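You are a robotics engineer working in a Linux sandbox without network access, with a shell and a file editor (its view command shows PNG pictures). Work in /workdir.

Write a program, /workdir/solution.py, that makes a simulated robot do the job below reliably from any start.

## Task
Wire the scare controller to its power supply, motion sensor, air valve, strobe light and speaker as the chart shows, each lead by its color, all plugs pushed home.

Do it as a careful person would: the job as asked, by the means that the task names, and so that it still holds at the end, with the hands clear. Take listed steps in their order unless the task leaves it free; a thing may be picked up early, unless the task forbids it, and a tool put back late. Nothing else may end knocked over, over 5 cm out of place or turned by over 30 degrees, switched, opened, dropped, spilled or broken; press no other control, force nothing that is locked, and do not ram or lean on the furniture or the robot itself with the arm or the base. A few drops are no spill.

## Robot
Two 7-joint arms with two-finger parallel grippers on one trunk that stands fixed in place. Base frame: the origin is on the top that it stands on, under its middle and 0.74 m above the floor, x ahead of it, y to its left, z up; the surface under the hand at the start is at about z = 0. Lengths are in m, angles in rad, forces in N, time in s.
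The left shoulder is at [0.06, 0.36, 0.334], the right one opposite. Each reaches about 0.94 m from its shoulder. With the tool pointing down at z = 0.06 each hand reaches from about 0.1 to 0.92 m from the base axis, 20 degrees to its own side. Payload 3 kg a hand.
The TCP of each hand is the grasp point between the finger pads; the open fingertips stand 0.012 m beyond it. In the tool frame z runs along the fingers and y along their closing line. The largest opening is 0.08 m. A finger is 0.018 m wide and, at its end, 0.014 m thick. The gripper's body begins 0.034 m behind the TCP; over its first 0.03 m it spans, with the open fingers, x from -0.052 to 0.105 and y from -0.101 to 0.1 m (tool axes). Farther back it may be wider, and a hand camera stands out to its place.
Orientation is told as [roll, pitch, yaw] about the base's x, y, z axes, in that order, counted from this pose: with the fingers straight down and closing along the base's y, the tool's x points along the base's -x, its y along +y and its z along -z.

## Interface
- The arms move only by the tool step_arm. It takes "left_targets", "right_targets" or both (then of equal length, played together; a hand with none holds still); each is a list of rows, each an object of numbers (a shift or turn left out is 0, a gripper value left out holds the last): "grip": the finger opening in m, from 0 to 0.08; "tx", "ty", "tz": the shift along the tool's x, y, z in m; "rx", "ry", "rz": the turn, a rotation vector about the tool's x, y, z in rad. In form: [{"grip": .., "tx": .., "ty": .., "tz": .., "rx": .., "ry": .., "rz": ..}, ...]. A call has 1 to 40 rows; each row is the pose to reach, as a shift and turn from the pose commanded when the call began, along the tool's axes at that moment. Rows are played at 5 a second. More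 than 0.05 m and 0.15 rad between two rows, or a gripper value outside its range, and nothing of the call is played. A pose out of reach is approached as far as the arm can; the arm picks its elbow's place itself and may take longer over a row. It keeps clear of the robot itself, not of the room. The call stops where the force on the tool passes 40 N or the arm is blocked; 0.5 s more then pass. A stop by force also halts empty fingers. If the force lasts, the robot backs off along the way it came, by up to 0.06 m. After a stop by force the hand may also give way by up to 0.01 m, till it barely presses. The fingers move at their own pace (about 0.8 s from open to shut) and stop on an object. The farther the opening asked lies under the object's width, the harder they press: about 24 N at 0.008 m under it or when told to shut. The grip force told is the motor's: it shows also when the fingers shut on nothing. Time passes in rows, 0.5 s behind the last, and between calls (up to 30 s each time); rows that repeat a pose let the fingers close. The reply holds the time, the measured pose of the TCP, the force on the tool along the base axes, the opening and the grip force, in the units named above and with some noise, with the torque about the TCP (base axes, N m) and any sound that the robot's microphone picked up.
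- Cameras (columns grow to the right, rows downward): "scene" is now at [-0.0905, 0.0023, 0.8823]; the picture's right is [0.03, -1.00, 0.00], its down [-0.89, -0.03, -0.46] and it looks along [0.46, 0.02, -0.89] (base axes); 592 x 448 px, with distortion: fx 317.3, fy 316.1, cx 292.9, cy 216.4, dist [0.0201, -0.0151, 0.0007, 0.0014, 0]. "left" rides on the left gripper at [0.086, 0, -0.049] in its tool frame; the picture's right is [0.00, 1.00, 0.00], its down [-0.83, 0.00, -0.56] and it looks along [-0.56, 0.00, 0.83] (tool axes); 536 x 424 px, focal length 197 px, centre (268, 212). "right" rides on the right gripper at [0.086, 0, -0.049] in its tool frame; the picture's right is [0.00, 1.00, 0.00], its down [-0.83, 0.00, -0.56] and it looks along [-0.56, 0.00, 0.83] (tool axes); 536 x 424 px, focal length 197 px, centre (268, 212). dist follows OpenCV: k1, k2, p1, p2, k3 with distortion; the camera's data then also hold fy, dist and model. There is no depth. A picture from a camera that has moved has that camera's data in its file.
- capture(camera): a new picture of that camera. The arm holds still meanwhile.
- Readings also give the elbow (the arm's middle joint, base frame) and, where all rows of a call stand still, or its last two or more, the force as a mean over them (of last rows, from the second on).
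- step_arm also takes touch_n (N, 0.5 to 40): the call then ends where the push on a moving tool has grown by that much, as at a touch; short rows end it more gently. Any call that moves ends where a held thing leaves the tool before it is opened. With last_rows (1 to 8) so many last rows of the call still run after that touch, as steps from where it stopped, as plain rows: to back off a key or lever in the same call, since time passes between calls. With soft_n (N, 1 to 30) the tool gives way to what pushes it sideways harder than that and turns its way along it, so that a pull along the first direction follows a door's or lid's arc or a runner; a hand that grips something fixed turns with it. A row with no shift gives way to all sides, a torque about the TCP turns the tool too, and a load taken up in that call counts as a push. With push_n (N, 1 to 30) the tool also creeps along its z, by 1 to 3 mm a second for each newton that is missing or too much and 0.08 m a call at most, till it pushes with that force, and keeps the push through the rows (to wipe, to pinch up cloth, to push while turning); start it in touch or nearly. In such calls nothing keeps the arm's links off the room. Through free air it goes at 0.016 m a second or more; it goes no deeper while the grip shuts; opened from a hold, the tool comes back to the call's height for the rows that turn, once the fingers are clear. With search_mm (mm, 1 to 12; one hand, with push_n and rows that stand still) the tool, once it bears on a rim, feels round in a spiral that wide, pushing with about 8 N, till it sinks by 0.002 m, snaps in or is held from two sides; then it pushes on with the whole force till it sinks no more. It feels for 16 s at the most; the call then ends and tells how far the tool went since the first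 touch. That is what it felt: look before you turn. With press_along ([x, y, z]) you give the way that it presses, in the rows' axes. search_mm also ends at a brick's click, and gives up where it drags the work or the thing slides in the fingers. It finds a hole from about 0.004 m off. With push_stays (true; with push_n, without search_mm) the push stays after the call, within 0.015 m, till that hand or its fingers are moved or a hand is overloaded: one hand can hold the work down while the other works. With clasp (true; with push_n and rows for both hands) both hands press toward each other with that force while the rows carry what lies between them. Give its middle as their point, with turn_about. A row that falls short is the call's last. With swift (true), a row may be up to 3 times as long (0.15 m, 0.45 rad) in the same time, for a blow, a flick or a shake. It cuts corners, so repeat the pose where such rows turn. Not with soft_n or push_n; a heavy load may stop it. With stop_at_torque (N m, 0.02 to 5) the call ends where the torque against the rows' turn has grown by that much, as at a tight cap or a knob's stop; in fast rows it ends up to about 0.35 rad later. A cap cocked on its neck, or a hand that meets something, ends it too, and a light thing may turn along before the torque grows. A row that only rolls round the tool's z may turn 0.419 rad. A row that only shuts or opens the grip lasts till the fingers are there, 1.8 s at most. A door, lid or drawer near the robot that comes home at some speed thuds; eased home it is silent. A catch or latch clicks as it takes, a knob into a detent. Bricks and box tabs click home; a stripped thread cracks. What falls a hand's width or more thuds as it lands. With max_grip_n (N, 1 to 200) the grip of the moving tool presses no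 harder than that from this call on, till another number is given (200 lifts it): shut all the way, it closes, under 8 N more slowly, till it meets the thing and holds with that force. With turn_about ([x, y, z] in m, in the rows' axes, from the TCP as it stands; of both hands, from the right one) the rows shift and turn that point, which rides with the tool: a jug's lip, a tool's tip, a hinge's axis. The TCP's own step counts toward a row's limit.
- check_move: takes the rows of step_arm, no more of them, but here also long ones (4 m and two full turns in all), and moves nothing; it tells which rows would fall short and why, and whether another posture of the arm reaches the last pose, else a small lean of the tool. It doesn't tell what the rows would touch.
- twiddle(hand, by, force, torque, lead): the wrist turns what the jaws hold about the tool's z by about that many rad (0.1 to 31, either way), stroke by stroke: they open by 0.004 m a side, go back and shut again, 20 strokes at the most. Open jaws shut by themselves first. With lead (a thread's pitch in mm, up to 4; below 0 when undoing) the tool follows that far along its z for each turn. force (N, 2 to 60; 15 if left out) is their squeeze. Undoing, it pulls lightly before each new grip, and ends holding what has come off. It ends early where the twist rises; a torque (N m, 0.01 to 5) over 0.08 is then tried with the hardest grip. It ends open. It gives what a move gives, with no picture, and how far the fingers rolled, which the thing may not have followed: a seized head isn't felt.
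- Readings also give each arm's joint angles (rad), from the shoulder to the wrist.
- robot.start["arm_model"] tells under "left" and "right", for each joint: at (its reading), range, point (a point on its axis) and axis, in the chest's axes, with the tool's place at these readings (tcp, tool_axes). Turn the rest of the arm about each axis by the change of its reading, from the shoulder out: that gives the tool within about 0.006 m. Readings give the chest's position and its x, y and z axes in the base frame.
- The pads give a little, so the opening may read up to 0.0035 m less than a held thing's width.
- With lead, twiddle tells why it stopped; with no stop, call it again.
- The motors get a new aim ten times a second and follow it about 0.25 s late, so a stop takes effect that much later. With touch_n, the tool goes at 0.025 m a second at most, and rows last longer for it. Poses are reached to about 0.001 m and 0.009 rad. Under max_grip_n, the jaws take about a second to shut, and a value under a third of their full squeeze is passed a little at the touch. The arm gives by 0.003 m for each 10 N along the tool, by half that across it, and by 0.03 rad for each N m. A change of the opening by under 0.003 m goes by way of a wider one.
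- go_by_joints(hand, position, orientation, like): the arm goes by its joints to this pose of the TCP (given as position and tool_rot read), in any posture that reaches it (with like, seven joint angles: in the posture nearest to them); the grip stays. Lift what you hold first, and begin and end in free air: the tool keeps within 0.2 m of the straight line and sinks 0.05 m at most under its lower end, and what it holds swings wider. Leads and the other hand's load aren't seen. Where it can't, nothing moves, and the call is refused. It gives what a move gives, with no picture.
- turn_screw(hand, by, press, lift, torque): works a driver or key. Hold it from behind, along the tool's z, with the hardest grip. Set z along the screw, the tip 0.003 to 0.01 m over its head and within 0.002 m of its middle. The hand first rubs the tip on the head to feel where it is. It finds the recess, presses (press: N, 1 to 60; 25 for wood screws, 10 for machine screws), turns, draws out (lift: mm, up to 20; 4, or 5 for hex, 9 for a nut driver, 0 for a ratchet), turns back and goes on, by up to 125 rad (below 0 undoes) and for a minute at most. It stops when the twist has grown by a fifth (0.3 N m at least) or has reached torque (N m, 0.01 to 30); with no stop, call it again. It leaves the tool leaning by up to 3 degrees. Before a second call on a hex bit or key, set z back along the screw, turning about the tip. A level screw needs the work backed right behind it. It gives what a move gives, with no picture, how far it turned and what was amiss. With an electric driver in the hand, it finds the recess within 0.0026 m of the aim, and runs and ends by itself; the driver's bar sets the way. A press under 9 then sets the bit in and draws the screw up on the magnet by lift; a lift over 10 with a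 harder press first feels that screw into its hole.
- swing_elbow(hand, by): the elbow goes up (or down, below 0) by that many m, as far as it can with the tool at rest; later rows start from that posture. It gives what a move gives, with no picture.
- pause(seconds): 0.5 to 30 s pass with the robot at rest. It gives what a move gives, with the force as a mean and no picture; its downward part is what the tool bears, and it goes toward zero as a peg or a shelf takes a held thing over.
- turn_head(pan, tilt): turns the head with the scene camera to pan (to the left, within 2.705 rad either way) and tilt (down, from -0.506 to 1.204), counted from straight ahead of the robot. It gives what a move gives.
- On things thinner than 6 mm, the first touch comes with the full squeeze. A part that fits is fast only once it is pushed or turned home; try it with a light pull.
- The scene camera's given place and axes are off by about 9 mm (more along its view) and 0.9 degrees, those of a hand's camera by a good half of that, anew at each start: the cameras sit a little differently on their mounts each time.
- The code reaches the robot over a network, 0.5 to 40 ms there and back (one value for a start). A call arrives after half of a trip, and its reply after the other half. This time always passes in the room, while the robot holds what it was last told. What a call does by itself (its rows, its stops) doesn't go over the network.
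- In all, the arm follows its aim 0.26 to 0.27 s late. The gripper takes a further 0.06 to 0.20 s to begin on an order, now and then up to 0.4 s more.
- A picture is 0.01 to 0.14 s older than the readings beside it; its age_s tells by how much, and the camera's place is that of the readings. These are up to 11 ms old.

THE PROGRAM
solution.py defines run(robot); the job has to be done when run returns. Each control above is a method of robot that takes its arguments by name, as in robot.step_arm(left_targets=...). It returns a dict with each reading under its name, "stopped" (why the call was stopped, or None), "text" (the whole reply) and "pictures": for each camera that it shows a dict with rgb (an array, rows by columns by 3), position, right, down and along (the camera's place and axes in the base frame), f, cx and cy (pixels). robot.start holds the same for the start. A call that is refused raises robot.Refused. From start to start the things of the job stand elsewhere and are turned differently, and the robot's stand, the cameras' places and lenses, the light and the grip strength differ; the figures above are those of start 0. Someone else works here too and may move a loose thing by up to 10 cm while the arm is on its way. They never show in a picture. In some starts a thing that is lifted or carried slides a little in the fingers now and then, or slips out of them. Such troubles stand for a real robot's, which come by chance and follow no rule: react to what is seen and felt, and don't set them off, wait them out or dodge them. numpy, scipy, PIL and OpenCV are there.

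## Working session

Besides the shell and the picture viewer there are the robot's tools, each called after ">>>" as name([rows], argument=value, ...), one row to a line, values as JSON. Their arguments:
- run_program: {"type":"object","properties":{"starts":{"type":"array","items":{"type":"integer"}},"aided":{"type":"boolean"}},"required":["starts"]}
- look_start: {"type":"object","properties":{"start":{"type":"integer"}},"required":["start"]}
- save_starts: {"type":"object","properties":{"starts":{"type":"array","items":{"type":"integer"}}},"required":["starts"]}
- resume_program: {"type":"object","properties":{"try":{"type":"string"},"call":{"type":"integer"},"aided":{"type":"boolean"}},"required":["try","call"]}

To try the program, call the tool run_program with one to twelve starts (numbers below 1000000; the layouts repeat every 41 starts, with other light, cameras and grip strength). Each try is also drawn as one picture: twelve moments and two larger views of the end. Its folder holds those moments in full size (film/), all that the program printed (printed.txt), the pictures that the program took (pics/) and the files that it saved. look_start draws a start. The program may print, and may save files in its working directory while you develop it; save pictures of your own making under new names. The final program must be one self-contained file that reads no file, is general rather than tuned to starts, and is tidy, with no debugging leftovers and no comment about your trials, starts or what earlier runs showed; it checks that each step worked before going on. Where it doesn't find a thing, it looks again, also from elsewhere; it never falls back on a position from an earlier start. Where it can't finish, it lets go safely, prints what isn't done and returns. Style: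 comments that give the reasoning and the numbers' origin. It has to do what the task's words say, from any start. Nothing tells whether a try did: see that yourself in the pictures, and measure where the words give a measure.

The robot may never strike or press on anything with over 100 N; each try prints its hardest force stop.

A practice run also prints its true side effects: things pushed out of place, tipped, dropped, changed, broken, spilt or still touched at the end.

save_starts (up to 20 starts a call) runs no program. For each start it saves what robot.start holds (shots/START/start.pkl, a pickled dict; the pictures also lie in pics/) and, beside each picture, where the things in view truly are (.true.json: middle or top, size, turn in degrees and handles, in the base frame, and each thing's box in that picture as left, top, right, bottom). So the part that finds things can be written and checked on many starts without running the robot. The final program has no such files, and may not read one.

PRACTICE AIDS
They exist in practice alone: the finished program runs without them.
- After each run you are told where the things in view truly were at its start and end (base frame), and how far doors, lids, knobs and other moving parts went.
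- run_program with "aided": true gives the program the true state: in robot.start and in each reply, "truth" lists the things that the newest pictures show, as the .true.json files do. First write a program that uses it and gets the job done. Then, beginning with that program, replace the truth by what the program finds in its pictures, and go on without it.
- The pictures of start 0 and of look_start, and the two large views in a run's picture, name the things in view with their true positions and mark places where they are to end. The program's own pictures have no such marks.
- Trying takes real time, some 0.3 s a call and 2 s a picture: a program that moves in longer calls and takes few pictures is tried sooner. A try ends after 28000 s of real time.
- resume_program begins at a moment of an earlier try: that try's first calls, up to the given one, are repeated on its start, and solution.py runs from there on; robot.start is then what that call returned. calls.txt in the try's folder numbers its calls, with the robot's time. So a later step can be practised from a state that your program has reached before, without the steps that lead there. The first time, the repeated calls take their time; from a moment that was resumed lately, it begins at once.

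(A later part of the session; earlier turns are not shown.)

```bash
cd /workdir/dev; cat p7_job.py
```

```text
# ---------------------------------------------------------------- the job
DOWNWARD = -0.594    # at this lean the hand's camera looks straight down
SNAG_N = 4.0         # a lead weighs next to nothing, and 7.5 N pull a plug out of its socket
HOME_N = 20.0        # a plug that is well in line goes home with 9 N
ALL_SOCKETS = frozenset(range(len(SOCKETS)))


class Job:
    def __init__(self, robot):
        self.robot, self.reading = robot, robot.start
        self.hands = [Hand(self, "left", 1), Hand(self, "right", -1)]
        self.hand = None                 # the one at work; the other waits up at its side
        self.board = self.wiring = self.ways = None
        self.colour = None               # of the lead that is being dealt with
        self.taken_at = None             # the pose in which the held lead was picked up
        self.awkward = []                # the kinds of grasp that went wrong, and where
        self.tried = set()               # the sockets to which a plug has been brought,
        self.filled = set()              # those in which it sits,
        self.felt = set()                # those checked by touch since a lead was last moved,
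        self.caught = set()              # and those whose plug is known to lie under a lead
        self.mishaps = collections.Counter()
        # For each socket, the grasps that have failed on its plug where that lies now.
        self.failures = collections.defaultdict(collections.Counter)

    # ---- getting about
    def over_board(self, x, y, z, yaw=0.0, lean=0.0):
        return make_pose(self.board.to_base([x, y, z]), self.board.yaw + yaw, lean)

    def park(self, hand):
        if hand.pose[1] * hand.side < 0.0:
            hand.travel(make_pose([0.42, 0.06 * hand.side, 0.30]))
        hand.travel(make_pose([0.50, 0.33 * hand.side, 0.55]))

    def use(self, hand):
        """Only one arm at a time is over the bench, mostly on the other's side: there it has
        room to lean and turn, while close to its own base it has not."""
        if hand is not self.hand:
            if self.hand:
                self.park(self.hand)
            self.hand = hand
            hand.travel(make_pose([0.42, 0.06 * hand.side, 0.30]))

    def look_from(self, pose, hold=2):
        self.hand.try_move(pose, grip=0.08, hold=hold)
        return self.hand.look()

    # ---- learning the place
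    def find_board(self):
        for hand in self.hands:
            self.park(hand)
        self.board = rough_board(View(self.robot.start["pictures"]["scene"]))
        for pan in (0.0, 0.4, -0.4):
            if self.board is None:
                self.reading = self.robot.turn_head(pan=pan, tilt=1.05)
                picture = self.robot.capture(camera="scene")["pictures"]["scene"]
                self.board = rough_board(View(picture))
        if self.board is None:
            raise Trouble("the controller is not in sight")

    def calibrate(self):
        """Measure the board and each hand camera's true mount on the empty sockets.  A mount's
        shift shows only when the hand turns, hence the slanted views."""
        sightings = []

        def sight(pose, rough=False):
            view = self.look_from(pose, hold=3)
            sockets = sight_sockets(view, self.board, rough)
            if len(sockets) >= 3:
                sightings.append((self.hand.name, view.picture, sockets))
                self.board, mounts, miss = adjust(self.board, sightings)
                dbg("sockets", list(sockets), self.board.origin, self.board.yaw, mounts[self.hand.name] * 1000, miss)
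                for hand in self.hands:
                    hand.mount = mounts[hand.name]
            return len(sockets) >= 3

        for hand in self.hands:
            self.use(hand)
            side = -hand.side
            self.read_wiring()
            if not any(sight(self.over_board(x, y, 0.15, 0.0, 0.2), rough=True)
                       for x, y in ((-0.05, 0.0), (-0.02, 0.02), (-0.08, -0.02))):
                raise Trouble("the controller's sockets are not in sight")
            views = [(-0.03, 0.04 * side, 0.115, -0.7 * side, 0.35), (-0.10, 0.0, 0.11, 0.0, -0.2),
                     (-0.03, -0.04 * side, 0.115, 0.7 * side, 0.35),
                     (-0.04, 0.21 * side - 0.03, 0.11, 0.0, 0.3)]
            if sum(sight(self.over_board(*view)) for view in views) < 3:
                raise Trouble("too few sockets were seen to measure the board")
            hand.elbow_room = self.board.from_base(shoulder(hand.side))[1] > WALL_Y + 0.25
        if self.wiring is None:
            raise Trouble("the chart could not be read")
        self.ways = {socket: ways_to_socket(self.board, socket, self.hands)
                     for socket in ALL_SOCKETS}

    def read_wiring(self):
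        for x, y in ((0.0, 0.0), (0.02, -0.04), (0.02, 0.04), (-0.03, 0.0)):
            if self.wiring is None:
                view = self.look_from(self.over_board(x, y, 0.24, 0.0, 0.7), 0)
                self.wiring = read_chart(view, self.board)

    def colour_of(self, socket):
        return next(colour for colour, sockets in self.wiring.items() if socket in sockets)

    def survey(self):
        """Two views from 0.3 m straight above cover the bench; a vain look shifts the next."""
        nudge = 0.03 * np.sin(2.0 * self.mishaps["look"])
        poses = [self.over_board(-0.03 - abs(nudge), y + nudge, HIGH_Z, 0.0, DOWNWARD)
                 for y in (0.13, -0.22)]
        for pose in poses:
            pose[1] = self.hand.side * max(self.hand.side * pose[1], -0.22)      # within reach
        poses.sort(key=lambda pose: abs(pose[1] - self.hand.pose[1]))
        self.hand.travel(poses[0])
        return [self.look_from(pose) for pose in poses]

    def look_down_on(self, point, first):
        """A view from some 0.2 m straight above the point, by the first hand if it gets there;
        None if neither does."""
        hands = sorted(self.hands, key=lambda hand: hand is not first)
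        for hand, turn, lean in itertools.product(hands, (0.0, 0.8, 1.6), (DOWNWARD, -0.3, 0.0)):
            pose = make_pose(point, -hand.side * turn, lean)
            pose = at_height(shifted(pose, -tool_axes(pose) @ CAMERA), 0.14)
            if (hand.reaches(pose, 0.015) and not hand.strain(pose)
                    and Obstacles(self.board).gap(pose, 0.08) > 0.01):
                self.use(hand)
                return self.look_from(pose)
        return None

    # ---- choosing
    def loose_ends(self, bench, colour):
        """(plug, socket) for the lead's free ends: the left plug goes to the left socket."""
        sockets = [socket for socket in self.wiring[colour] if socket not in self.filled]
        plugs = bench.plugs[colour][:len(sockets)]
        if len(plugs) < len(sockets):
            # A plug is hidden.  It is taken to lie where its cable goes out of sight.
            if plugs:
                start = plugs[0].place([-0.025, 0.0, 0.0])
            elif len(sockets) == 1:
                mate = sum(self.wiring[colour]) - sockets[0]
                start = self.board.entry(mate)
            else:
                start = self.board.to_base(GRID.reshape(-1, 3)[bench.maps[colour].argmax()])
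            course = bench.trace(colour, start)
            if len(course) < 20:
                return []
            dx, dy, _ = course[-1] - course[-10]
            end = Plug(colour, course[-1], turn_z(np.arctan2(dy, dx)))
            plugs = plugs + [end.changed([0.025, 0, 0, 0, 0, 0])]
        return list(zip(sorted(plugs, key=lambda plug: -plug.centre[1]), sockets))

    def fate_of_mate(self, mate, step):
        """What speaks against plugging this end first: past a bend of 0.1 m, the stiff cable
        pushes its other plug away, perhaps to where the hands can hardly take it.  Next to the
        board it would be pushed askew, so from there it is fetched beforehand."""
        before, after = (np.linalg.norm(mate.centre - end)
                         for end in (step.plug.centre, self.board.entry(step.socket)))
        pushed = before - after - 0.10
        return (3.0 * max(pushed, 0.0) + 1.5 * (abs(mate.place([pushed, 0.0, 0.0])[1]) > 0.36)
                + 3.0 * (step.place is None and self.board.depth(mate.centre) < 0.06))

    def choose(self, bench):
        ends = {colour: self.loose_ends(bench, colour) for colour, sockets in self.wiring.items()
                if not self.filled.issuperset(sockets)}

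        # One lead is finished before the next, unless it keeps giving trouble: taken by turns,
        # they would get braided.  The one nearest the board goes first, while no plugs stand
        # out of the sockets above it.
        def urgency(colour):
            depths = [self.board.depth(plug.centre) for plug, _ in ends[colour]]
            return self.mishaps[colour] // 7, colour != self.colour, min(depths, default=1.0)

        for colour in sorted(ends, key=urgency):
            steps = []
            for plug, socket in ends[colour]:
                planner = Planner(self, bench, plug, socket)
                step = planner.best_step()
                if step:
                    step.cost += sum(self.fate_of_mate(mate, step)
                                     for mate, _ in ends[colour] if mate is not plug)
                    steps.append(step)
                dbg("option", colour, socket, plug.centre, round(np.degrees(plug.yaw)), "m%.2f c%.2f" % (plug.match, plug.covered), "pinned", planner.pinned_at, planner.crossed, step and (round(float(step.cost), 2), step.grasp.kind, step.grasp.hand.name, step.place))
            if steps:
                self.colour = colour
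                return min(steps, key=lambda step: step.cost)
        return None

    def plan(self, views):
        """The next step, or None.  Once leads hang in the air, only a view from straight above
        shows what lies under them, so the choice is thought over again with such views."""
        for looks in range(4):
            bench = Bench(views, self.board)
            step = self.choose(bench)
            if step:
                things = [(step.plug, 0.15), (step.thing, 0.3)] if self.filled else []
            else:
                things = [(plug, 0.15) for colour in HUES for plug, _ in self.loose_ends(bench, colour)]
            unsure = [thing.centre for thing, most in things
                      if min(view.slant(thing.centre) for view in views) > most]
            if not unsure or looks == 3:
                break
            view = self.look_down_on(unsure[0], step.grasp.hand if step else self.hand)
            if view is None:
                note("no top view")
                break
            views = views + [view]
        return step

    # ---- handling
    def aim(self, step, views):
        """The thing to be taken, as the close views show it."""
        thing = step.thing
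        if step.grasp.kind == CABLE:
            across = np.linspace(-0.008, 0.008, 33)
            points = thing.place(patch_of(np.linspace(-0.006, 0.006, 7), across))
            own = views[-1].sample(views[-1].shares[thing.colour], points).mean(axis=0)
            if own.max() < 0.5:
                raise Trouble("the cable is not where it was")
            return thing.changed([0.0, np.average(across, weights=own ** 2), 0.0, 0.0, 0.0, 0.0])
        # One view can't tell height from distance; two, from different heights, can.
        spread = (0.003, 0.003, 0.002, 0.2, 0.1, 0.1) if len(views) > 1 else LYING
        guess = Plug(thing.colour, [*thing.centre[:2], 0.0075], turn_z(thing.yaw))
        plug = fit_plug(views, guess, spread)
        dbg("aim", len(views), plug.centre, np.degrees([plug.yaw, np.arcsin(plug.axes[2, 0])]), "m%.2f c%.2f" % (plug.match, plug.covered), truth_near(plug))
        if plug.match < 0.6 or np.linalg.norm(plug.centre - thing.centre) > 0.012:
            raise Trouble("the plug is not where it was")
        plug.centre[2] = max(plug.centre[2], PLUG_HALF_WIDTH)
        return plug

    def check_reach(self, step):
        """Ask the robot itself whether the arm can make the whole step."""
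        hand, pose = self.hand, step.grasp.pose(step.thing, step.yaw)
        route = [shifted(pose, [0.0, 0.0, 0.09]), pose]
        if step.place is None:
            held = in_tool_axes(step.thing, pose)
            route += [route[0], self.inspection_pose(step.socket)] + [
                socket_pose(self.board, step.socket, held, gap, step.roll)
                for gap in (STAND_OFF, -0.003)]
        else:
            route += [step.place, at_height(step.place, CARRY_Z)]
        # Its rows are rotation vectors, which can't tell turns of more than half a circle.
        yaws = np.array(route)[:, 3]
        if max(abs(yaws - hand.pose[3])) > 2.5:
            midway = at_height(route[0], 0.15)
            midway[3] = (min(yaws) + max(yaws)) / 2
            hand.try_move(midway)
        if not hand.can_follow(*route):
            self.failures[step.socket][step.grasp.kind, hand] += 1
            raise Trouble("the arm can't make that move")

    def take(self, step):
        """Come straight down on the thing, looking twice, and shut.  Gives it in tool axes."""
        hand, grasp, thing = self.hand, step.grasp, step.thing
        pose = grasp.pose(thing, step.yaw)
        views, route = [], [at_height(pose, 0.13)]
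        for height in (0.09, 0.032):
            hand.move(*route, shifted(pose, [0.0, 0.0, height]), grip=grasp.opening, hold=2)
            views.append(hand.look())
            thing = self.aim(step, views)
            pose, route = grasp.pose(thing, step.yaw), []
        hand.move(shifted(pose, [0.0, 0.0, 0.017]))
        # A cable or a plug's ends give the fingers only 3 or 4 mm to hold: these go by touch.
        deeper = 0.002 if grasp.kind in (ALONG, CABLE) else 0.0
        if hand.lower(shifted(pose, [0.0, 0.0, -deeper]), 3.0) > deeper + 0.003:
            raise Trouble("a finger landed on something")
        self.felt.clear()
        hand.grip(0.0)
        least, most = HELD_WIDTH[grasp.kind]
        if not least < hand.width < most:
            raise Trouble(f"the fingers shut to {hand.width:.4f} m")
        held = in_tool_axes(thing, hand.pose)
        # Turning between the pads, a plug may wedge against the board: the hand gives way.
        force = hand.read("ft_force")
        if np.linalg.norm(force[:2]) > SNAG_N:
            note("wedged", force)
            hand.try_move(shifted(hand.pose, 0.001 * np.r_[np.clip(force[:2], -15, 15), 2.0]))
        self.taken_at = hand.pose
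        return held

    def try_carry(self, step, *waypoints, **options):
        """Move with the lead in hand, slowly enough to stop when it snags on another; tells
        whether it got through.  A lead that keeps snagging is in the end drawn a little harder,
        even if that loosens a plug, which is then pressed home again."""
        limit = SNAG_N + np.clip(2.0 * self.mishaps[step.socket, "snag"] - 2.0, 0.0, 6.0)
        if self.hand.try_move(*waypoints, step=0.02, touch_n=float(limit), **options):
            return True
        if "force on the tool" not in (self.reading["stopped"] or ""):
            raise Trouble(self.reading["stopped"] or "a pose is out of reach")
        return False

    def carry(self, step, *waypoints, **options):
        if not self.try_carry(step, *waypoints, **options):
            self.caught.add(step.socket)
            self.mishaps[step.socket, "snag"] += 1
            raise Trouble("it snagged on something")

    def lay_down(self, step):
        hand, lift = self.hand, step.grasp.lift
        self.mishaps[step.socket, "moved"] += 1
        self.caught.discard(step.socket)
        if step.grasp.kind != CABLE:
            self.carry(step, shifted(hand.pose, lift), shifted(step.place, lift))
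        elif not self.try_carry(step, shifted(hand.pose, lift), shifted(step.place, lift)):
            # Going low, the fingers may have run into a lead that hangs: they step over it.
            note("stepping over")
            height = hand.pose[2] + 0.03
            back = shifted(hand.pose, 0.1 * (self.taken_at - hand.pose)[:3] * [1, 1, 0])
            hand.move(back)
            self.carry(step, at_height(back, height), at_height(step.place, height))
        hand.try_move(shifted(step.place, [0.0, 0.0, 0.014]), step=0.02)
        hand.lower(shifted(step.place, [0.0, 0.0, 0.001]))
        hand.grip(step.grasp.opening)
        self.failures[step.socket].clear()

    def inspection_pose(self, socket, attempt=0):
        """In front of the socket, tipped so that the held plug shows against the bench.  What
        lies there may blur its outline, so each further attempt has another background."""
        y = SOCKET_Y[socket] - 0.035 * attempt * np.copysign(1.0, SOCKET_Y[socket] + 0.01)
        pose = self.over_board(-0.11 - 0.015 * attempt, y, CARRY_Z, 0.0, -0.5)
        for _ in range(30):
            if self.hand.reaches(pose, 0.005):
                break
            pose[1] -= 0.01 * np.sign(pose[1])
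        return pose

    def inspect(self, step, held):
        """How the plug sits between the fingers now (to 0.8 mm and a degree), in tool axes."""
        view, pose = self.hand.look(), self.hand.pose
        axes = tool_axes(pose)
        # The pads centre and square the plug; it can only slide and tip between them.
        tip = np.arctan2(held.axes[2, 0], -held.axes[0, 0])
        square = Rotation.from_euler("y", tip).as_matrix() @ DOWN
        guess = Plug(held.colour, pose[:3] + axes @ (held.centre * [1, 0, 1]), axes @ square)
        plug = fit_plug([view], guess, (0.002, 0.0005, 0.003, 0.2, 0.12, 0.02), held=True)
        dbg("held", held.centre, np.degrees(tip), "prior", truth_near(guess), "seen", truth_near(plug), "m%.2f c%.2f" % (plug.match, plug.covered))
        if plug.covered > 0.12:
            self.caught.add(step.socket)
            raise Trouble("another lead hangs over the plug")
        return in_tool_axes(plug if plug.match > 0.75 else guess, pose)

    def heard_snap(self):
        return any("snap" in sounds for sounds in self.reading["text"].split("heard:")[1:])

    def push(self, step, held):
        """Push the held plug into the socket; tells whether it was heard to snap in."""
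        hand = self.hand

        def at(gap):
            return socket_pose(self.board, step.socket, held, gap, step.roll)

        askew = abs(tool_axes(at(0.0))[2] @ held.axes[:, 0]) > 0.08
        if askew or Obstacles(self.board).gap(at(0.0), 0.024) < 0.0:
            raise Trouble("the plug has tipped too far in the fingers")
        # The joints stop a little beyond their aim, so the hand ends 1 mm off, each time in the
        # same way if it goes on in the same direction: it closes in along the pin, in stages.
        self.carry(step, at_height(at(0.04), 0.09), at(0.04))
        hand.move(at(0.03))
        hand.move(at(STAND_OFF))
        self.tried.add(step.socket)
        # The first touch is light: a firm push on the rim would tip the plug in the fingers.
        hand.try_move(at(-0.002), step=0.002, touch_n=5.0)
        dbg("pushed", (at(0)[:3] - hand.pose[:3]) * 1000, self.heard_snap())
        if not hand.holding:
            raise Trouble("the plug has slipped from the fingers")
        snapped = self.heard_snap()
        hand.press(heading(self.board.yaw), HOME_N, **({} if snapped else {"search_mm": 6.0}))
        dbg("searched", (at(0)[:3] - hand.pose[:3]) * 1000, self.heard_snap())
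        if snapped or self.heard_snap():
            return True
        note("missed", ((at(0)[:3] - hand.pose[:3]) * 1000).round())
        hand.try_move(shifted(hand.pose, -0.016 * heading(self.board.yaw)), step=0.005)
        return False

    def plug_in(self, step, held):
        hand = self.hand
        # Drawing back along the cable while lifting keeps it slack.
        route = [shifted(hand.pose, [0.0, 0.0, 0.02]),
                 at_height(shifted(hand.pose, -0.015 * step.thing.axes[:, 0]), CARRY_Z)]
        for attempt in range(3):
            self.carry(step, *route, self.inspection_pose(step.socket, attempt), hold=1)
            held = self.inspect(step, held)
            if self.push(step, held):
                self.filled.add(step.socket)
                self.caught.discard(step.socket)
                self.failures[step.socket].clear()
                hand.withdraw(0.026)
                return
            if not hand.holding:
                break
            route = [at_height(hand.pose, CARRY_Z)]
        raise Trouble("the plug did not go in")

    def press_home(self, socket):
        """Feel for the plug in this socket and push it home: a tug on a lead can draw a plug
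        out by a few millimetres, without a sound and hardly to be seen."""
        ways = self.ways[socket]
        hand, lean = min(ways, key=lambda way: ways[way][1] + abs(way[1] - LEAN)
                         + 0.1 * (way[0] is not self.hand))
        retries = min(self.mishaps[socket, "press"], 2)
        self.mishaps[socket, "press"] += 1
        self.use(hand)
        # Held 5 mm farther back than for plugging in, it has room to be pushed by 10 mm.  If a
        # cable is in the fingers' way, they next come down closer together and farther back.
        opening, back = 0.028 - 0.003 * retries, 0.005 + 0.006 * retries
        pose = socket_pose(self.board, socket, well_held(lean), back, ways[hand, lean][0])
        hand.move(at_height(pose, CARRY_Z), shifted(pose, [0.0, 0.0, 0.018]), grip=opening)
        if hand.lower(pose) > 0.004:
            raise Trouble("a finger landed on something")
        hand.grip(0.0)
        self.filled.discard(socket)
        if 0.011 < hand.width < 0.020:                       # up to its width across corners
            self.filled.add(socket)
            hand.press(heading(self.board.yaw), HOME_N)
            dbg("pressed", socket, (hand.pose - pose)[:3] * 1000, self.heard_snap())
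            if self.heard_snap(): note("reseated", socket)  # dbg(
        else: note("absent", socket)  # dbg(
        self.felt.add(socket)
        del self.mishaps[socket, "press"]
        hand.withdraw(opening)

    def let_go(self):
        """Put a lead that is still held back where it lay, open, and lift the hand clear."""
        hand, spot, self.taken_at = self.hand, self.taken_at, None
        if hand.holding and spot is not None:
            above = shifted(spot, [0.0, 0.0, 0.014])
            at_socket = (hand.pose[2] > 0.04 and self.board.depth(hand.pose[:3]) < 0.07
                         and np.linalg.norm((hand.pose - spot)[:2]) > 0.02)
            height = CARRY_Z if at_socket else max(hand.pose[2], above[2])
            hand.try_move(at_height(hand.pose, height), at_height(spot, height), above,
                          step=0.02, touch_n=3 * SNAG_N)
            hand.lower(at_height(hand.pose, spot[2] + 0.001))
        if hand.holding:
            hand.grip(min(hand.width + 0.008, 0.08))
        hand.rise()

    def carry_out(self, step):
        note("step", self.reading["clock"], step.thing.colour, step.socket, step.grasp.kind, step.grasp.hand.name[0], "in" if step.place is None else "move", round(step.cost, 2))
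        dbg(step.grasp, step.yaw, step.roll)
        try:
            self.use(step.grasp.hand)
            self.check_reach(step)
            held = self.take(step)
            if step.place is None:
                self.plug_in(step, held)
            else:
                self.lay_down(step)
        except (Trouble, self.robot.Refused) as trouble:
            print(f"Once more for the {step.plug.colour} lead: {trouble}")
            self.failures[step.socket][step.grasp.kind] += 1
            self.mishaps[step.plug.colour] += 1
            self.awkward.append((step.grasp.kind, step.thing.centre))

    def work(self):
        """One look at the bench and what follows from it; tells whether anything is left to do."""
        views = self.survey()
        doubtful = [socket for socket in self.tried - self.felt if self.mishaps[socket, "doubt"] < 3
                    and shows_seated(views, self.board, socket, self.colour_of(socket))
                    != (socket in self.filled)]
        if doubtful: note("doubt", doubtful)  # dbg(
        self.mishaps.update((socket, "doubt") for socket in doubtful)
        if not doubtful and self.filled != ALL_SOCKETS and self.mishaps["look"] < 6:
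            step = self.plan(views)
            if step:
                self.carry_out(step)
            else:
                note("no step")
                self.mishaps["look"] += 1
            return True
        # Each hand begins at the far end, so that the other is needed only for the last few.
        sockets = doubtful or [s for s in self.filled - self.felt if self.mishaps[s, "press"] < 3]
        sockets.sort(reverse=self.hand.side > 0)
        for socket in sockets:
            self.press_home(socket)
        return bool(sockets)

    def wire(self):
        for _ in range(80):              # an easy bench takes about 20 rounds
            if enough(self): return  # dbg(
            try:
                if not self.work():
                    return
            except (Trouble, self.robot.Refused) as trouble:
                print(f"Looking again: {trouble}")
            self.let_go()


def run(robot):
    job = Job(robot)
    try:
        job.find_board()
        job.calibrate()
        job.wire()
    except (Trouble, robot.Refused) as trouble:
        print(f"Stopped: {trouble}")
    try:
        if job.hand:
            job.let_go()
            job.park(job.hand)
    except (Trouble, robot.Refused) as trouble:
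        print(f"The arm could not be parked: {trouble}")
    if job.wiring is None:
        print("Not done: no lead has been plugged in.")
        return
    for socket in sorted(ALL_SOCKETS - (job.filled & job.felt)):
        state = "has not been pressed home" if socket in job.filled else "is not plugged in"
        print(f"Not done: the {job.colour_of(socket)} plug for socket {socket + 1} "
              f"from the left {state}.")
    if job.filled & job.felt == ALL_SOCKETS:
        print("All ten plugs sit where the chart shows them, and each was pressed home.")
```

```bash
cd /workdir/dev; cat p4_bench.py p3_leads.py
```

```text
# ---------------------------------------------------------------- the bench from above
CELL = 0.002
GRID = patch_of(np.arange(-0.42, -0.012, CELL), np.arange(WALL_Y, 0.46, CELL), 0.006)
LYING = (0.004, 0.004, 0.001, 0.0, 0.03, 0.3)    # spread of a lying plug about a first guess


def lengths_along(line):
    return np.r_[0.0, np.cumsum(np.linalg.norm(np.diff(line, axis=0), axis=1))]


def shows_seated(views, board, socket, colour):
    """Whether a plug's rear end shows in front of this socket.  The rest of it is seen against
    the device, whose glossy face takes on any colour."""
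    rear = patch_of(np.linspace(-0.037, -0.028, 4), np.linspace(-0.003, 0.003, 4), 0.001)
    view = min(views, key=lambda view: view.slant(board.socket(socket)))
    return view.sample(view.shares[colour], board.to_base(SOCKETS[socket] + rear)).mean() > 0.52


class Bench:
    """What the overhead views show: a map for each colour, and the loose plugs."""

    def __init__(self, views, board):
        self.views, self.board = views, board
        points = board.to_base(GRID)
        # Each cell is taken from the view that looks at it most steeply: the leads that are
        # plugged in arch through the air, and from aside they seem to lie elsewhere.
        slants = [view.slant(points)
                  + 9 * (view.sample(1.0 - np.float32(view.dark | view.blind), points) < 1)
                  for view in views]
        self.choice = np.argmin(slants, axis=0)
        self.seen = np.min(slants, axis=0) < 9
        self.seen &= ~((GRID[..., 1] > 0.372) & (GRID[..., 0] > -0.235))     # the stand
        self.seen &= np.linalg.norm(points[..., :2], axis=2) > 0.09          # the mast
        for side in (1, -1):
            self.seen &= np.linalg.norm(points[..., :2] - shoulder(side)[:2], axis=2) > 0.085
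        self.maps = {colour: self.seen * np.choose(self.choice, [
            view.sample(view.shares[colour], points) for view in views]) for colour in HUES}
        self.plugs = {colour: self.find_plugs(colour) for colour in HUES}

    def cell(self, points):
        index = np.round((self.board.from_base(points) - GRID[0, 0]) / CELL).astype(int)
        return tuple(np.clip(index[..., k], 0, GRID.shape[k] - 1) for k in (0, 1))

    def view_of(self, point):
        return self.views[self.choice[self.cell(point)]]

    def find_plugs(self, colour):
        """The two best plug-shaped patches of this colour."""
        own = self.maps[colour].astype(np.float32)
        others = np.max([m for c, m in self.maps.items() if c != colour], axis=0)
        filled = np.maximum(own, 0.5 * others).astype(np.float32)    # a lead may lie over it
        x, y = np.mgrid[-9:10, -9:10] * CELL
        angles = np.arange(0, np.pi, np.pi / 12)
        scores = []
        for angle in angles:
            along, across = (x * np.cos(a) + y * np.sin(a) for a in (angle, angle + np.pi / 2))
            body = np.float32((abs(along) < 0.0125) & (abs(across) < 0.0055))
            scores.append(np.minimum(cv2.filter2D(filled, -1, body / body.sum()),
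                                     cv2.filter2D(own, -1, 1.3 * body / body.sum())))
        score = np.max(scores, axis=0)
        plugs = []
        for _ in range(7):
            at = np.unravel_index(score.argmax(), score.shape)
            if score[at] < 0.6:
                break
            centre = self.board.to_base([*GRID[at][:2], PLUG_HALF_WIDTH])
            yaw = self.board.yaw + angles[np.argmax([s[at] for s in scores])]
            # The sleeve and the cable behind it tell the plug's rear from its front.
            both = [fit_plug([self.view_of(centre)], Plug(colour, centre, turn_z(way)), LYING)
                    for way in (yaw, yaw + np.pi)]
            plug = max(both, key=lambda p: p.match + 0.4 * self.tail(p))
            if plug.match > 0.6 and plug.covered < 0.45:     # else it is another plug's shadow
                plugs.append(plug)
            for spot in (centre, *plug.place([[0.008, 0, 0], [-0.008, 0, 0], [-0.022, 0, 0]])):
                distance = np.linalg.norm((GRID - self.board.from_base(spot))[..., :2], axis=2)
                score[distance < 0.011] = 0
        plugs.sort(key=lambda p: 0.5 * p.covered - p.match)
        return [plug for i, plug in enumerate(plugs) if all(
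            np.linalg.norm(plug.centre - better.centre) > 0.013 for better in plugs[:i])][:2]

    def tail(self, plug):
        """How much of its cable (0 to 1) shows behind the plug, beyond the length of a pin."""
        fan = [[[-0.022, 0.0, 0.0] - radius * heading(angle) for angle in np.linspace(-0.8, 0.8, 25)]
               for radius in np.arange(0.008, 0.036, 0.002)]
        return self.cables(plug.place(fan), [plug.colour]).max(axis=1).mean()

    def cables(self, points, colours):
        """How much (0 to 1) of a lead with one of these colours lies at each of the points."""
        at = self.cell(points)
        shares = [self.maps[colour][at] for colour in colours]
        return ramp(np.max(shares + [np.zeros(at[0].shape)], axis=0), 0.1, 0.4)

    def crossings(self, plug, course, colours):
        """How far behind the plug's middle leads of these colours pass over it or its cable."""
        line = np.vstack([plug.place([[0.023, 0.0, 0.0], [-0.023, 0.0, 0.0]]), course[2:]])
        behind = np.arange(-0.023, 0.048, 0.001)
        line = np.stack([np.interp(behind + 0.023, lengths_along(line), v) for v in line.T], axis=1)
        aside = np.cross(np.gradient(line, axis=0) / 0.001, [0.0, 0.0, 1.0])
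        strip = line[:, None] + aside[:, None] * np.c_[[-0.005, -0.0015, 0.0, 0.0015, 0.005]]
        view = self.view_of(plug.centre)
        hidden = view.sample(view.shares[plug.colour], strip)[:, 1:4].max(axis=1) < 0.4
        over = np.zeros(len(line), bool)
        for colour in colours:
            other = view.sample(view.shares[colour], strip) > 0.4
            nearby = ndimage.maximum_filter1d(other, 21, axis=0)     # it goes on at both sides
            over |= hidden & other[:, 2] & nearby[:, 0] & nearby[:, 4]
        return behind[over]

    def trace(self, colour, start, end=None):
        """The cable's course from start to end; without an end, as far as it shows."""
        own = self.maps[colour]
        others = np.max([m for c, m in self.maps.items() if c != colour], axis=0)
        # The cheapest way follows the colour, ducks under other leads and avoids bare bench.
        cost = np.minimum(1 + 24 * ramp(own, 0.3, 0.05), 5 + 20 * ramp(others, 0.3, 0.05))
        cost[~self.seen] = 8
        index = np.arange(cost.size).reshape(cost.shape)
        pairs = [(index[:-1], index[1:], 1.0), (index[:, :-1], index[:, 1:], 1.0),
                 (index[:-1, :-1], index[1:, 1:], 1.41), (index[:-1, 1:], index[1:, :-1], 1.41)]
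        first, second = (np.concatenate([pair[k].ravel() for pair in pairs]) for k in (0, 1))
        length = np.concatenate([np.full(pair[0].size, pair[2]) for pair in pairs])
        graph = sparse.csr_matrix((length * (cost.flat[first] + cost.flat[second]) / 2,
                                   (first, second)), shape=(cost.size, cost.size))
        effort, before = dijkstra(graph, False, index[self.cell(start)], return_predecessors=True)
        if end is None:
            node = np.argmax(effort * (own.ravel() > 0.3) * (effort < 0.9 / CELL))
        else:
            node = index[self.cell(end)]
        course = []
        while node >= 0:
            course.append(GRID.reshape(-1, 3)[node])
            node = before[node]
        return self.board.to_base(ndimage.uniform_filter1d(course[::-1], 5, axis=0, mode="nearest"))


# ---------------------------------------------------------------- seeing the leads
# Hues are (log red/green, log blue/green), which light and shade leave alone.
HUES = {"yellow": (0.21, -1.30), "red": (1.03, -0.11), "green": (-0.66, -0.52),
        "blue": (-0.39, 0.56), "black": (0.02, 0.0)}
BENCH_HUE = np.array([0.10, -0.26], np.float32)


def hues(rgb):
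    red, green, blue = np.log(np.moveaxis(rgb.astype(np.float32) + 4, -1, 0))
    return np.stack([red - green, blue - green], axis=-1)


def ramp(values, low, high):
    return np.clip((values - low) / (high - low), 0, 1)


def colour_shares(rgb):
    """For each lead colour, a picture of how much each pixel belongs to it (0 to 1)."""
    hue = hues(cv2.GaussianBlur(rgb.astype(np.float32), (0, 0), 0.6))
    bench = np.linalg.norm(hue - BENCH_HUE, axis=2) < 0.12
    bench_hue = np.median(hue[bench], axis=0) if bench.sum() > 5000 else BENCH_HUE
    hue -= bench_hue
    strength = np.linalg.norm(hue, axis=2) + 1e-6
    shares = {}
    for colour, pure in HUES.items():
        pure = np.float32(pure) - bench_hue
        along = hue @ pure / np.linalg.norm(pure)
        if colour != "black":
            likeness = 0.91 if colour == "yellow" else 0.80  # orange lies close to yellow
            shares[colour] = (ramp(along / np.linalg.norm(pure), 0.17, 0.70)
                              * ramp(along / strength, likeness, likeness + 0.05))
            continue
        # Black is dark and grey: shadows keep the bench's hue, and stains are lighter.  A
        # far black cable is too thin to show its hue, so any thin dark line counts as well.
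        grey = rgb.astype(np.float32).mean(axis=2) + 1
        lit = cv2.blur(grey * bench, (91, 91)) + 0.02 * np.percentile(grey, 70)
        lit /= cv2.blur(bench.astype(np.float32), (91, 91)) + 0.02
        patch = ramp(along, 0.04, 0.15) * ramp(grey / lit, 0.85, 0.62)
        line = ramp(grey / cv2.morphologyEx(grey, cv2.MORPH_CLOSE, np.ones((7, 7))), 0.85, 0.65)
        tint = np.linalg.norm(hue - pure / 2, axis=2)
        coloured = cv2.dilate(ramp(tint, 0.28, 0.40), np.ones((5, 5)))
        # A glossy black plug mirrors the orange controller: the very dark may be tinted more.
        deep = ramp(grey / lit, 0.5, 0.38) * ramp(tint, 0.65, 0.5)
        shares[colour] = np.maximum(np.maximum(patch, line) * (1 - coloured), deep)
    return shares


def read_chart(view, board):
    """{colour: (left socket, right socket)} as the chart shows it, or None.

    The chart draws the devices side by side as they stand on the board, the controller in
    orange, with a plug of the lead's colour under every socket.
    """
    rgb = view.rgb
    mask = is_orange(rgb).astype(np.uint8)
    real = view.project(board.to_base(box_corners(CONTROLLER)))
    cv2.fillConvexPoly(mask, cv2.convexHull(np.int32(real)), 0)
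    mask = cv2.morphologyEx(mask, cv2.MORPH_CLOSE, np.ones((7, 7)))
    mask = cv2.morphologyEx(mask, cv2.MORPH_OPEN, np.ones((15, 15)))
    outlines = cv2.findContours(mask, cv2.RETR_EXTERNAL, cv2.CHAIN_APPROX_SIMPLE)[0]
    if not outlines:
        return None
    # The hand's camera hangs upside down: the box's lower edge has the lowest row numbers,
    # and its left end the higher column.
    corners = cv2.boxPoints(cv2.minAreaRect(max(outlines, key=cv2.contourArea)))
    corners = corners[np.argsort(corners[:, 1])]
    right, left = corners[:2][np.argsort(corners[:2, 0])]
    down = corners[:2].mean(axis=0) - corners[2:].mean(axis=0)
    steps = np.arange(-1.3, 2.7, 0.004)                      # in widths of the orange box
    for below in (0.14, 0.2, 0.28, 0.36):                    # in its heights
        line = (left + below * down + steps[:, None] * (right - left)).astype(np.float32)
        strip = cv2.remap(rgb, line[None, :, 0], line[None, :, 1], cv2.INTER_LINEAR,
                          borderMode=cv2.BORDER_REPLICATE)[0].astype(np.float32)
        ink = strip.min(axis=1) < 0.6 * np.median(strip.min(axis=1))
        runs = [run for run, in ndimage.find_objects(ndimage.label(ink)[0])
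                if 3 < run.stop - run.start < 40]
        seen = [hues(np.median(strip[run], axis=0)) for run in runs]
        colours = [min(HUES, key=lambda c: np.linalg.norm(hue - HUES[c])) for hue in seen]
        on_controller = [i for i, run in enumerate(runs) if 0 < steps[run].mean() < 1]
        if sorted(colours) == sorted(2 * list(HUES)) and on_controller == [2, 3, 4, 5, 6]:
            return {c: tuple(i for i in range(10) if colours[i] == c) for c in HUES}
    return None


def prism(rings, squareness):
    """Points round the plug's axis; rings are (place along the axis, half width)."""
    angle = np.linspace(0, 2 * np.pi, 16, endpoint=False)
    reach = (np.abs(np.cos(angle)) ** squareness + np.abs(np.sin(angle)) ** squareness)
    unit = np.stack([np.cos(angle), np.sin(angle)], axis=1) / reach[:, None] ** (1 / squareness)
    return np.array([[x, *(half * point)] for x, half in rings for point in unit])


# A plug's own frame: origin in the middle of its body, x toward the pin.
PLUG_HALF_LENGTH, PLUG_HALF_WIDTH = 0.015, 0.007
PLUG_BODY = prism([(0.015, 0.0064), (0.013, 0.007), (-0.008, 0.007), (-0.015, 0.0055)], 3.8)
PLUG_SLEEVE = prism([(-0.015, 0.0042), (-0.026, 0.0022)], 2.0)
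LYING_CABLE = prism([(-0.022, 0.0035), (-0.045, 0.008)], 2.0)    # wherever it may bend to
HELD_CABLE = prism([(-0.022, 0.003), (-0.040, 0.003)], 2.0)      # seen end on, it hides more


class Plug:
    def __init__(self, colour, centre, axes):
        self.colour, self.centre, self.axes = colour, np.asarray(centre, float), axes
        self.match = 0.0                 # how well its outline fits the pictures, up to 1
        self.covered = 0.0               # the share of its body that other leads hide

    @property
    def yaw(self):
        return np.arctan2(self.axes[1, 0], self.axes[0, 0])

    def place(self, points):
        return self.centre + np.asarray(points, float) @ self.axes.T

    def changed(self, change):
        """Shifted and turned by these six numbers, in its own frame."""
        turn = Rotation.from_rotvec(change[3:]).as_matrix()
        return Plug(self.colour, self.place(change[:3]), self.axes @ turn)


def depth_inside(corners, pixels):
    """How many pixels each of these lies inside the corners' convex outline."""
    outline = corners[cv2.convexHull(corners.astype(np.float32), returnPoints=False)[:, 0]]
    edges = np.roll(outline, -1, axis=0) - outline
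    inward = edges[:, ::-1] * [-1, 1] / (np.linalg.norm(edges, axis=1, keepdims=True) + 1e-9)
    return (pixels @ inward.T - (outline * inward).sum(axis=1)).min(axis=1)


def plug_depth(view, plug, pixels):
    return np.maximum(*(depth_inside(view.project(plug.place(part)), pixels)
                        for part in (PLUG_BODY, PLUG_SLEEVE)))


def pixels_round(view, plug, reach, held):
    """The pixels within reach of the plug, with their shares of its own and of other colours."""
    corners = view.project(plug.place(np.vstack([PLUG_BODY, PLUG_SLEEVE])))
    low = np.maximum(corners.min(axis=0) - reach, 0).astype(int)
    high = np.minimum(corners.max(axis=0) + reach + 1, view.rgb.shape[1::-1]).astype(int)
    pixels = np.mgrid[low[0]:max(high[0], low[0]), low[1]:max(high[1], low[1])].reshape(2, -1).T
    pixels = pixels[plug_depth(view, plug, pixels) > -reach]
    # The cable has the plug's colour, and would draw the outline along itself.
    cable = view.project(plug.place(HELD_CABLE if held else LYING_CABLE))
    pixels = pixels[depth_inside(cable, pixels) < -1.0]
    at = pixels[:, 1], pixels[:, 0]
    own = view.shares[plug.colour][at]
    others = [share[at] for colour, share in view.shares.items() if colour != plug.colour]
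    # A held plug's top is seen at a flat angle, and there it mirrors the bench.
    return pixels, ramp(own, 0.1, 0.4) if held else own, np.max(others, axis=0)


def fit_plug(views, guess, spread, held=False):
    """The plug near the guess whose outline fits its colour in the views best.

    spread tells how far each of the six numbers of Plug.changed is expected to be off.  A
    seventh number is fitted along: blur makes a colour spill over its edge by some 0.4 pixel.
    """
    spread = np.r_[spread, 0.4]
    free = spread > 0
    change = np.zeros(7)

    def misses(values, patches, blur):
        change[free] = values * spread[free]
        plug, spill = guess.changed(change[:6]), 0.15 + change[6]
        parts = [weight * (np.tanh((plug_depth(view, plug, pixels) + spill) / blur) / 2 + 0.5 - own)
                 for view, pixels, own, weight in patches]
        return np.concatenate(parts + [1.2 * values])

    values = np.zeros(free.sum())
    for reach, blur in ((12, 3.0), (5, 1.4), (3, 0.9)):      # first coarsely, then at the edge
        patches = []
        for view in views:
            pixels, own, other = pixels_round(view, guess.changed(change[:6]), reach, held)
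            weight = 1 - ramp(other - own, 0.2, 0.6)         # other leads may hide it
            patches.append((view, pixels, own, weight * view.trusted(pixels, guess.colour)))
        values = least_squares(misses, values, args=(patches, blur), ftol=1e-3, max_nfev=12).x
        change[free] = values * spread[free]
    plug = guess.changed(change[:6])
    matches = []
    for view in views:
        pixels, own, other = pixels_round(view, plug, 3, held)
        inside = plug_depth(view, plug, pixels) > 0
        weight = view.trusted(pixels, plug.colour) * (other - own < 0.4)
        matches.append(weight @ (own * inside) / (weight @ np.maximum(own, inside) + 9))
        core = depth_inside(view.project(plug.place(PLUG_BODY)), pixels) > 1.5
        plug.covered = max(plug.covered, (core & (other - own > 0.5)).sum() / (core.sum() + 1))
    plug.match = min(matches)
    # A plug goes in at any roll about its pin, so the roll is not kept.
    plug.axes = plug.changed([0, 0, 0, -np.arctan2(plug.axes[2, 1], plug.axes[2, 2]), 0, 0]).axes
    return plug
```

```bash
cd /workdir/dev; cat harness.py lib.py ed.py t29.py t39.py t41.py
```

```text
# ---- development harness
import pickle as _pickle, time as _time, traceback as _tb
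np.set_printoptions(suppress=True, precision=4, linewidth=220)
LOG = []
_out = open('log.txt', 'w'); _print = print
def dbg(*a): _print(*a, file=_out, flush=True)
def print(*a):
    dbg('>>', *a)
    if str(a[0]).startswith(('Not done', 'calls', 'Traceback')): _print(*a)
    else: NOTES.append('!! ' + ' '.join(map(str, a)).replace('Once more for the ', '')[:40])
class _Spy:
    def __init__(s, robot):
        s._r = robot; s.start = robot.start; s.Refused = robot.Refused; s.last = robot.start; s.n = 0; s.checks = 0; s.elbow = 0
        s.truth = robot.start.get('truth')
        LOG.append(('start', None, dict(robot.start)))
    def __getattr__(s, name):
        f = getattr(s._r, name)
        def call(**kw):
            s.n += 1
            r = f(**kw)
            if name == 'check_move':
                s.checks += 1
                if 'fall short' in r['text'] and VERBOSE > 1: dbg('      check:', r['text'][:260].replace('\n', ' '))
                return r
            if name == 'capture':
                s.truth = r.get('truth')
                p = dict(r['pictures'][kw['camera']])
                LOG.append(('capture', s.n, dict(camera=kw['camera'], picture=p, truth=s.truth, reading={k: v for k, v in s.last.items() if k not in ('pictures', 'arm_model')})))
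                if VERBOSE: dbg('    #%d picture %d %s' % (s.n, len(LOG) - 1, kw['camera']))
                return r
            s.last = r; s.elbow = min(s.elbow, r['right_elbow'][1])
            if r['right_elbow'][1] < -0.45: dbg('    ELBOW', r['right_elbow'], r['right_joint angles'])
            h = 'left' if 'left_targets' in kw or kw.get('hand') == 'left' else 'right'
            extra = [l for l in r['text'].split('\n') if not l.startswith(('left_', 'right_', 'chest', 'head', 'clock', 'left joint', 'right joint', 'stopped', 'hardest', 'stops so far'))]
            if VERBOSE: dbg('    #%d %s t=%.1f' % (s.n, h[0], r['clock']), r[h + '_position'], r[h + '_tool_rot'], 'F', r[h + '_ft_force'], 'w', r[h + '_gripper_width'], {k: v for k, v in kw.items() if 'targets' not in k and name != 'go_by_joints' and k != 'press_along'} or '', (r['stopped'] or '')[:110], ' '.join(extra)[:230], ('J %s' % r[h + '_joint angles']) if name == 'go_by_joints' else '')
            return r
        return call
VERBOSE = 1
_run = run
def run(robot):
    global SPY
    SPY = _Spy(robot); t = _time.time()
    try:
        _run(SPY)
    except Exception:
        print(_tb.format_exc())
    finally:
        _print('; '.join(NOTES)[-1100:])
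        print('calls', SPY.n, 'checks', SPY.checks, 'real s', round(_time.time() - t), 'clock', SPY.last['clock'], 'elbow', SPY.elbow)
        for e in LOG:
            if e[0] == 'capture': e[2]['picture']['rgb'] = cv2.imencode('.png', e[2]['picture']['rgb'])[1]
        _pickle.dump(LOG, open('log.pkl', 'wb'))
NOTES = []
def note(*a):
    dbg('==', *a); NOTES.append(' '.join(map(str, a[2:-1] if a[0] == 'step' else a)))
def truth_near(plug):
    T = [t for t in (SPY.truth or []) if t['name'] == plug.colour + ' plug']
    if not T: return ''
    t = min(T, key=lambda t: np.linalg.norm(plug.centre - t['centre']))
    c = plug.place([0.002 * (plug.colour in ('yellow', 'green')), 0, 0])
    return 'ERR %s tilt %s/%.0f yaw %s' % (((c - t['centre']) @ plug.axes * 1000).round(1), t['tilt'], 90 - np.degrees(np.arcsin(plug.axes[2, 0])), t['yaw'])
LIMIT = 2000
def enough(job):
    return job.reading['clock'] > LIMIT or sum(n.startswith('!!') for n in NOTES[-14:]) >= 7
# offline access to a logged run
from logs import *
import re,sys
dbg=note=lambda *a:None
truth_near=lambda p:''
exec(''.join(open(f'/workdir/dev/{f}').read() for f in ('p1_geom.py','p2_board.py','p3_leads.py','p4_bench.py','p5_hand.py','p6_plan.py','p7_job.py')))
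WIRING={'black':(0,3),'yellow':(1,2),'green':(4,9),'blue':(5,8),'red':(6,7)}
COL={s:c for c,ss in WIRING.items() for s in ss}
class Run:
    def __init__(s,name):
        s.name=name; s.L=load_log(name); s.txt=open(f'/workdir/runs/{name}/log.txt').read().split('\n')
        sights=[]
        num=lambda t:np.array(t.split(),float)
        s.mount={}; cam='left'
        for l in s.txt:
            m=re.search(r'picture (\d+) (\w+)',l)
            if m: cam=m.group(2)
            if l.startswith('sockets'):
                g=re.findall(r'\[([^\]]*)\]',l); o=num(g[1]); s.mount[cam]=num(g[2])/1000
                s.board=Board(o[0],o[1],float(l.split(']')[2].split()[0]))
        class R:
            start=s.L[0]
            def capture(r,camera): return {'pictures':{camera:r.pic}}
        s.robot=R(); s.job=Job(s.robot); s.job.board=s.board; s.job.wiring=WIRING
        for h in s.job.hands: h.mount=s.mount[h.name]
    def view(s,i):
        e=s.L[i]; s.job.reading=e['reading']; s.robot.pic=e['picture']; h=s.job.hands[e['camera']=='right']; s.job.hand=h
        return h.look()
    def plugs(s,i,c=None): return [t for t in s.L[i]['truth'] or [] if t['name'].endswith('plug') and (c is None or t['name'].startswith(c))]
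    def gaps(s,i):
        out={}
        for t in s.plugs(i):
            c=t['name'].split()[0]
            for k in WIRING[c]:
                d=s.board.socket(k)-t['centre']
                if abs(d[1])<0.007 and abs(d[2])<0.007 and d[0]<0.03: out[k]=0.436+0.002*(c in('yellow','green'))-t['centre'][0]
        return out
    def surveys(s):
        return [i for i,e in enumerate(s.L) if i and 'picture' in e and e['picture']['along'][2]<-0.99 and e['picture']['position'][2]>0.28]
def sub(f,a,b):
    s=open(f).read(); assert s.count(a)==1,(f,a,s.count(a)); open(f,'w').write(s.replace(a,b))
def cut(f,a,b,new=''):
    s=open(f).read(); i=s.index(a); j=s.index(b,i); open(f,'w').write(s[:i]+new+s[j:])
from lib import *
import time, lib
lib.dbg=lambda *a: print('   ',*a) if a[0]=='option' else None
for r in sys.argv[2:]:
    R=Run(r); S=R.surveys(); job=R.job
    for h in job.hands: h.elbow_room=job.board.from_base(shoulder(h.side))[1] > WALL_Y + 0.25
    job.ways={s:ways_to_socket(job.board,s,job.hands) for s in range(10)}
    for n in eval(sys.argv[1]):
        i,j=S[2*n:2*n+2]
        G={**R.gaps(i),**R.gaps(j)}; job.filled=set(G)
        V=[R.view(i),R.view(j)]
        t=time.time(); b=Bench(V,job.board); t1=time.time()
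        st=job.choose(b); print(r,n,sorted(G),'t %.1f %.1f'%(t1-t,time.time()-t1), st and (st.plug.colour,st.socket,st.grasp.kind,st.grasp.hand.name,st.place is None))
import glob,os,re,sys,numpy as np,collections
C=collections.Counter()
for d in sorted(glob.glob('/workdir/runs/'+sys.argv[1])):
    T=open(d+'/log.txt').read().split('\n'); name=os.path.basename(d)
    by=float([l for l in T if l.startswith('sockets')][-1].split('[')[2].split()[1])
    S=[i for i,l in enumerate(T) if re.match(r'== step \d',l)]
    for a,b in zip(S,S[1:]+[len(T)]):
        w=T[a].split(); kind=w[5]+' '+w[7]
        tr=[l for l in T[a:b] if l.startswith('>> Once')]
        res=tr[0].split(': ')[1][:22] if tr else 'ok'
        res=re.sub(r'[\d.]+','',res); C[kind,res]+=1
        if 'finger landed' in res or 'shut' in res:
            l=[l for l in T[a:b] if "'touch_n': 3.0" in l][0]
            p=np.array(re.findall(r'\[([^\]]*)\]',l)[0].split(','),float)
            print(name,*w[2:9],'depth %.3f y %.3f z %.4f'%(0.451-p[0],p[1]-by,p[2]),tr[0].split(': ')[1] if 'shut' in res else '', re.search(r'turn=(\S+)',T[a+1]).group(1)[:5])
for k in sorted(C): print(k,C[k])
from lib import *
import glob,os
class J: robot=None
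h=Hand(J,'right',-1)
for d in sorted(glob.glob('/workdir/runs/0[12][890]_*')):
    T=open(d+'/log.txt').read().split('\n'); name=os.path.basename(d)
    if not any(l.startswith('sockets') for l in T): continue
    by=float([l for l in T if l.startswith('sockets')][-1].split('[')[2].split()[1])
    prev=False; last=None; out=[]
    for k,l in enumerate(T):
        m=re.match(r'\s+#(\d+) r t=\S+ \[([^\]]*)\] \[([^\]]*)\]',l)
        if not m: continue
        p=np.array(m.group(2).split(','),float); rot=np.array(m.group(3).split(','),float)
        yaw,roll,pitch=Rotation.from_euler('xyz',rot).as_euler('ZXY'); pose=make_pose(p,yaw,-pitch,roll)
        e=T[k-1].strip().startswith('ELBOW')
        if e:
            ey=float(T[k-1].split(',')[1])
            if not prev: out.append([m.group(1),last.round(2).tolist(),pose.round(2).tolist(),'span %.3f roll %.2f'%(h.span(pose),h.roll(pose)),ey])
            out[-1][-1]=min(out[-1][-1],ey)
        prev=e; last=pose
    print(name,'board y %.3f'%by) if out or by<-0.03 else 0
    for o in out: print('    ',*o)
B=Board(0.451,-0.055,0)
for lean in (0.09,0.17,0.26,0.35):
    print(lean,[ '%.3f'%h.span(at_height(socket_pose(B,9,well_held(lean),g,0),z) if z else socket_pose(B,9,well_held(lean),g,0)) for g,z in ((0,0),(0.02,0),(0.04,0),(0.04,0.09),(0.005,0.105),(0.014,0.115),(0.014,0.22))])
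class J2: pass
for by in (-0.055,-0.005):
  B=Board(0.451,by,0); H=[Hand(J,'left',1),Hand(J,'right',-1)]; H[0].elbow_room=True; H[1].elbow_room=B.from_base(shoulder(-1))[1] > WALL_Y + 0.25
  for s in (7,8,9): print(by,s,H[1].elbow_room,{(a.name,l):tuple(np.round(v,2)) for (a,l),v in ways_to_socket(B,s,H).items()})
```

```bash
cd /workdir/dev; mkdir -p old9; cp p*.py harness.py old9/; python3 t41.py 2>&1 | tail -50; grep -l -E "leant|blocked" /workdir/runs/0[12][890]_*/log.txt
```

```text
018_start57 board y -0.055
     461 [0.34, -0.42, 0.11, -0.0, -0.5, -0.0] [0.39, -0.42, 0.05, -0.0, 0.21, -0.0] span 0.231 roll 0.22 -0.4546
019_start18 board y -0.054
     333 [0.33, -0.06, 0.02, -0.57, 0.26, -0.0] [0.34, -0.42, 0.1, -0.0, -0.5, 0.01] span 0.309 roll 0.17 -0.5435
     428 [0.42, -0.06, 0.3, -0.0, -0.0, 0.0] [0.43, -0.42, 0.07, 0.01, 0.26, -0.0] span 0.252 roll 0.20 -0.585
019_start21 board y 0.045
     87 [0.42, -0.13, 0.02, 0.08, 0.41, 0.0] [0.3, -0.04, 0.08, 0.06, 0.4, 0.0] span 0.278 roll -1.04 -0.5073
020_start33 board y -0.055
     672 [0.42, -0.06, 0.3, -0.0, -0.0, 0.0] [0.43, -0.42, 0.07, 0.0, 0.26, 0.0] span 0.249 roll 0.21 -0.5805
0.09 ['0.288', '0.270', '0.251', '0.240', '0.272', '0.262', '0.274']
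0.17 ['0.276', '0.257', '0.239', '0.226', '0.257', '0.247', '0.257']
0.26 ['0.264', '0.246', '0.229', '0.213', '0.242', '0.232', '0.237']
0.35 ['0.255', '0.238', '0.221', '0.203', '0.230', '0.219', '0.218']
-0.055 7 True {('left', 0.26): (np.float64(-0.0), np.float64(0.0)), ('left', 0.35): (np.float64(-0.0), np.float64(0.0)), ('right', 0.26): (np.float64(0.0), np.float64(0.2)), ('right', 0.35): (np.float64(0.0), np.float64(0.2))}
-0.055 8 True {('left', 0.26): (np.float64(-0.0), np.float64(0.0)), ('left', 0.17): (np.float64(-0.0), np.float64(0.0)), ('left', 0.35): (np.float64(-0.0), np.float64(0.0)), ('left', 0.09): (np.float64(-0.0), np.float64(0.0)), ('right', 0.26): (np.float64(0.0), np.float64(0.2)), ('right', 0.17): (np.float64(0.0), np.float64(0.2)), ('right', 0.09): (np.float64(0.0), np.float64(0.2))}
-0.055 9 True {('right', 0.26): (np.float64(0.0), np.float64(0.2)), ('right', 0.17): (np.float64(0.0), np.float64(0.2)), ('right', 0.35): (np.float64(0.0), np.float64(0.2)), ('right', 0.09): (np.float64(0.0), np.float64(0.2))}
-0.005 7 False {('left', 0.26): (np.float64(-0.0), np.float64(0.0)), ('left', 0.35): (np.float64(-0.0), np.float64(0.0)), ('right', 0.26): (np.float64(0.0), np.float64(0.2)), ('right', 0.35): (np.float64(0.0), np.float64(0.2))}
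-0.005 8 False {('left', 0.26): (np.float64(-0.0), np.float64(0.0)), ('left', 0.17): (np.float64(-0.0), np.float64(0.0)), ('left', 0.35): (np.float64(-0.0), np.float64(0.0)), ('left', 0.09): (np.float64(-0.0), np.float64(0.0)), ('right', 0.26): (np.float64(0.0), np.float64(0.2)), ('right', 0.17): (np.float64(0.0), np.float64(0.2)), ('right', 0.09): (np.float64(0.0), np.float64(0.2))}
-0.005 9 False {('left', 0.26): (np.float64(-0.08), np.float64(0.08)), ('left', 0.17): (np.float64(-0.12), np.float64(0.12)), ('left', 0.35): (np.float64(-0.04), np.float64(0.04)), ('right', 0.17): (np.float64(0.0), np.float64(0.2)), ('right', 0.09): (np.float64(0.0), np.float64(0.2))}
/workdir/runs/010_start0/log.txt
/workdir/runs/018_start11/log.txt
/workdir/runs/020_start33/log.txt
```

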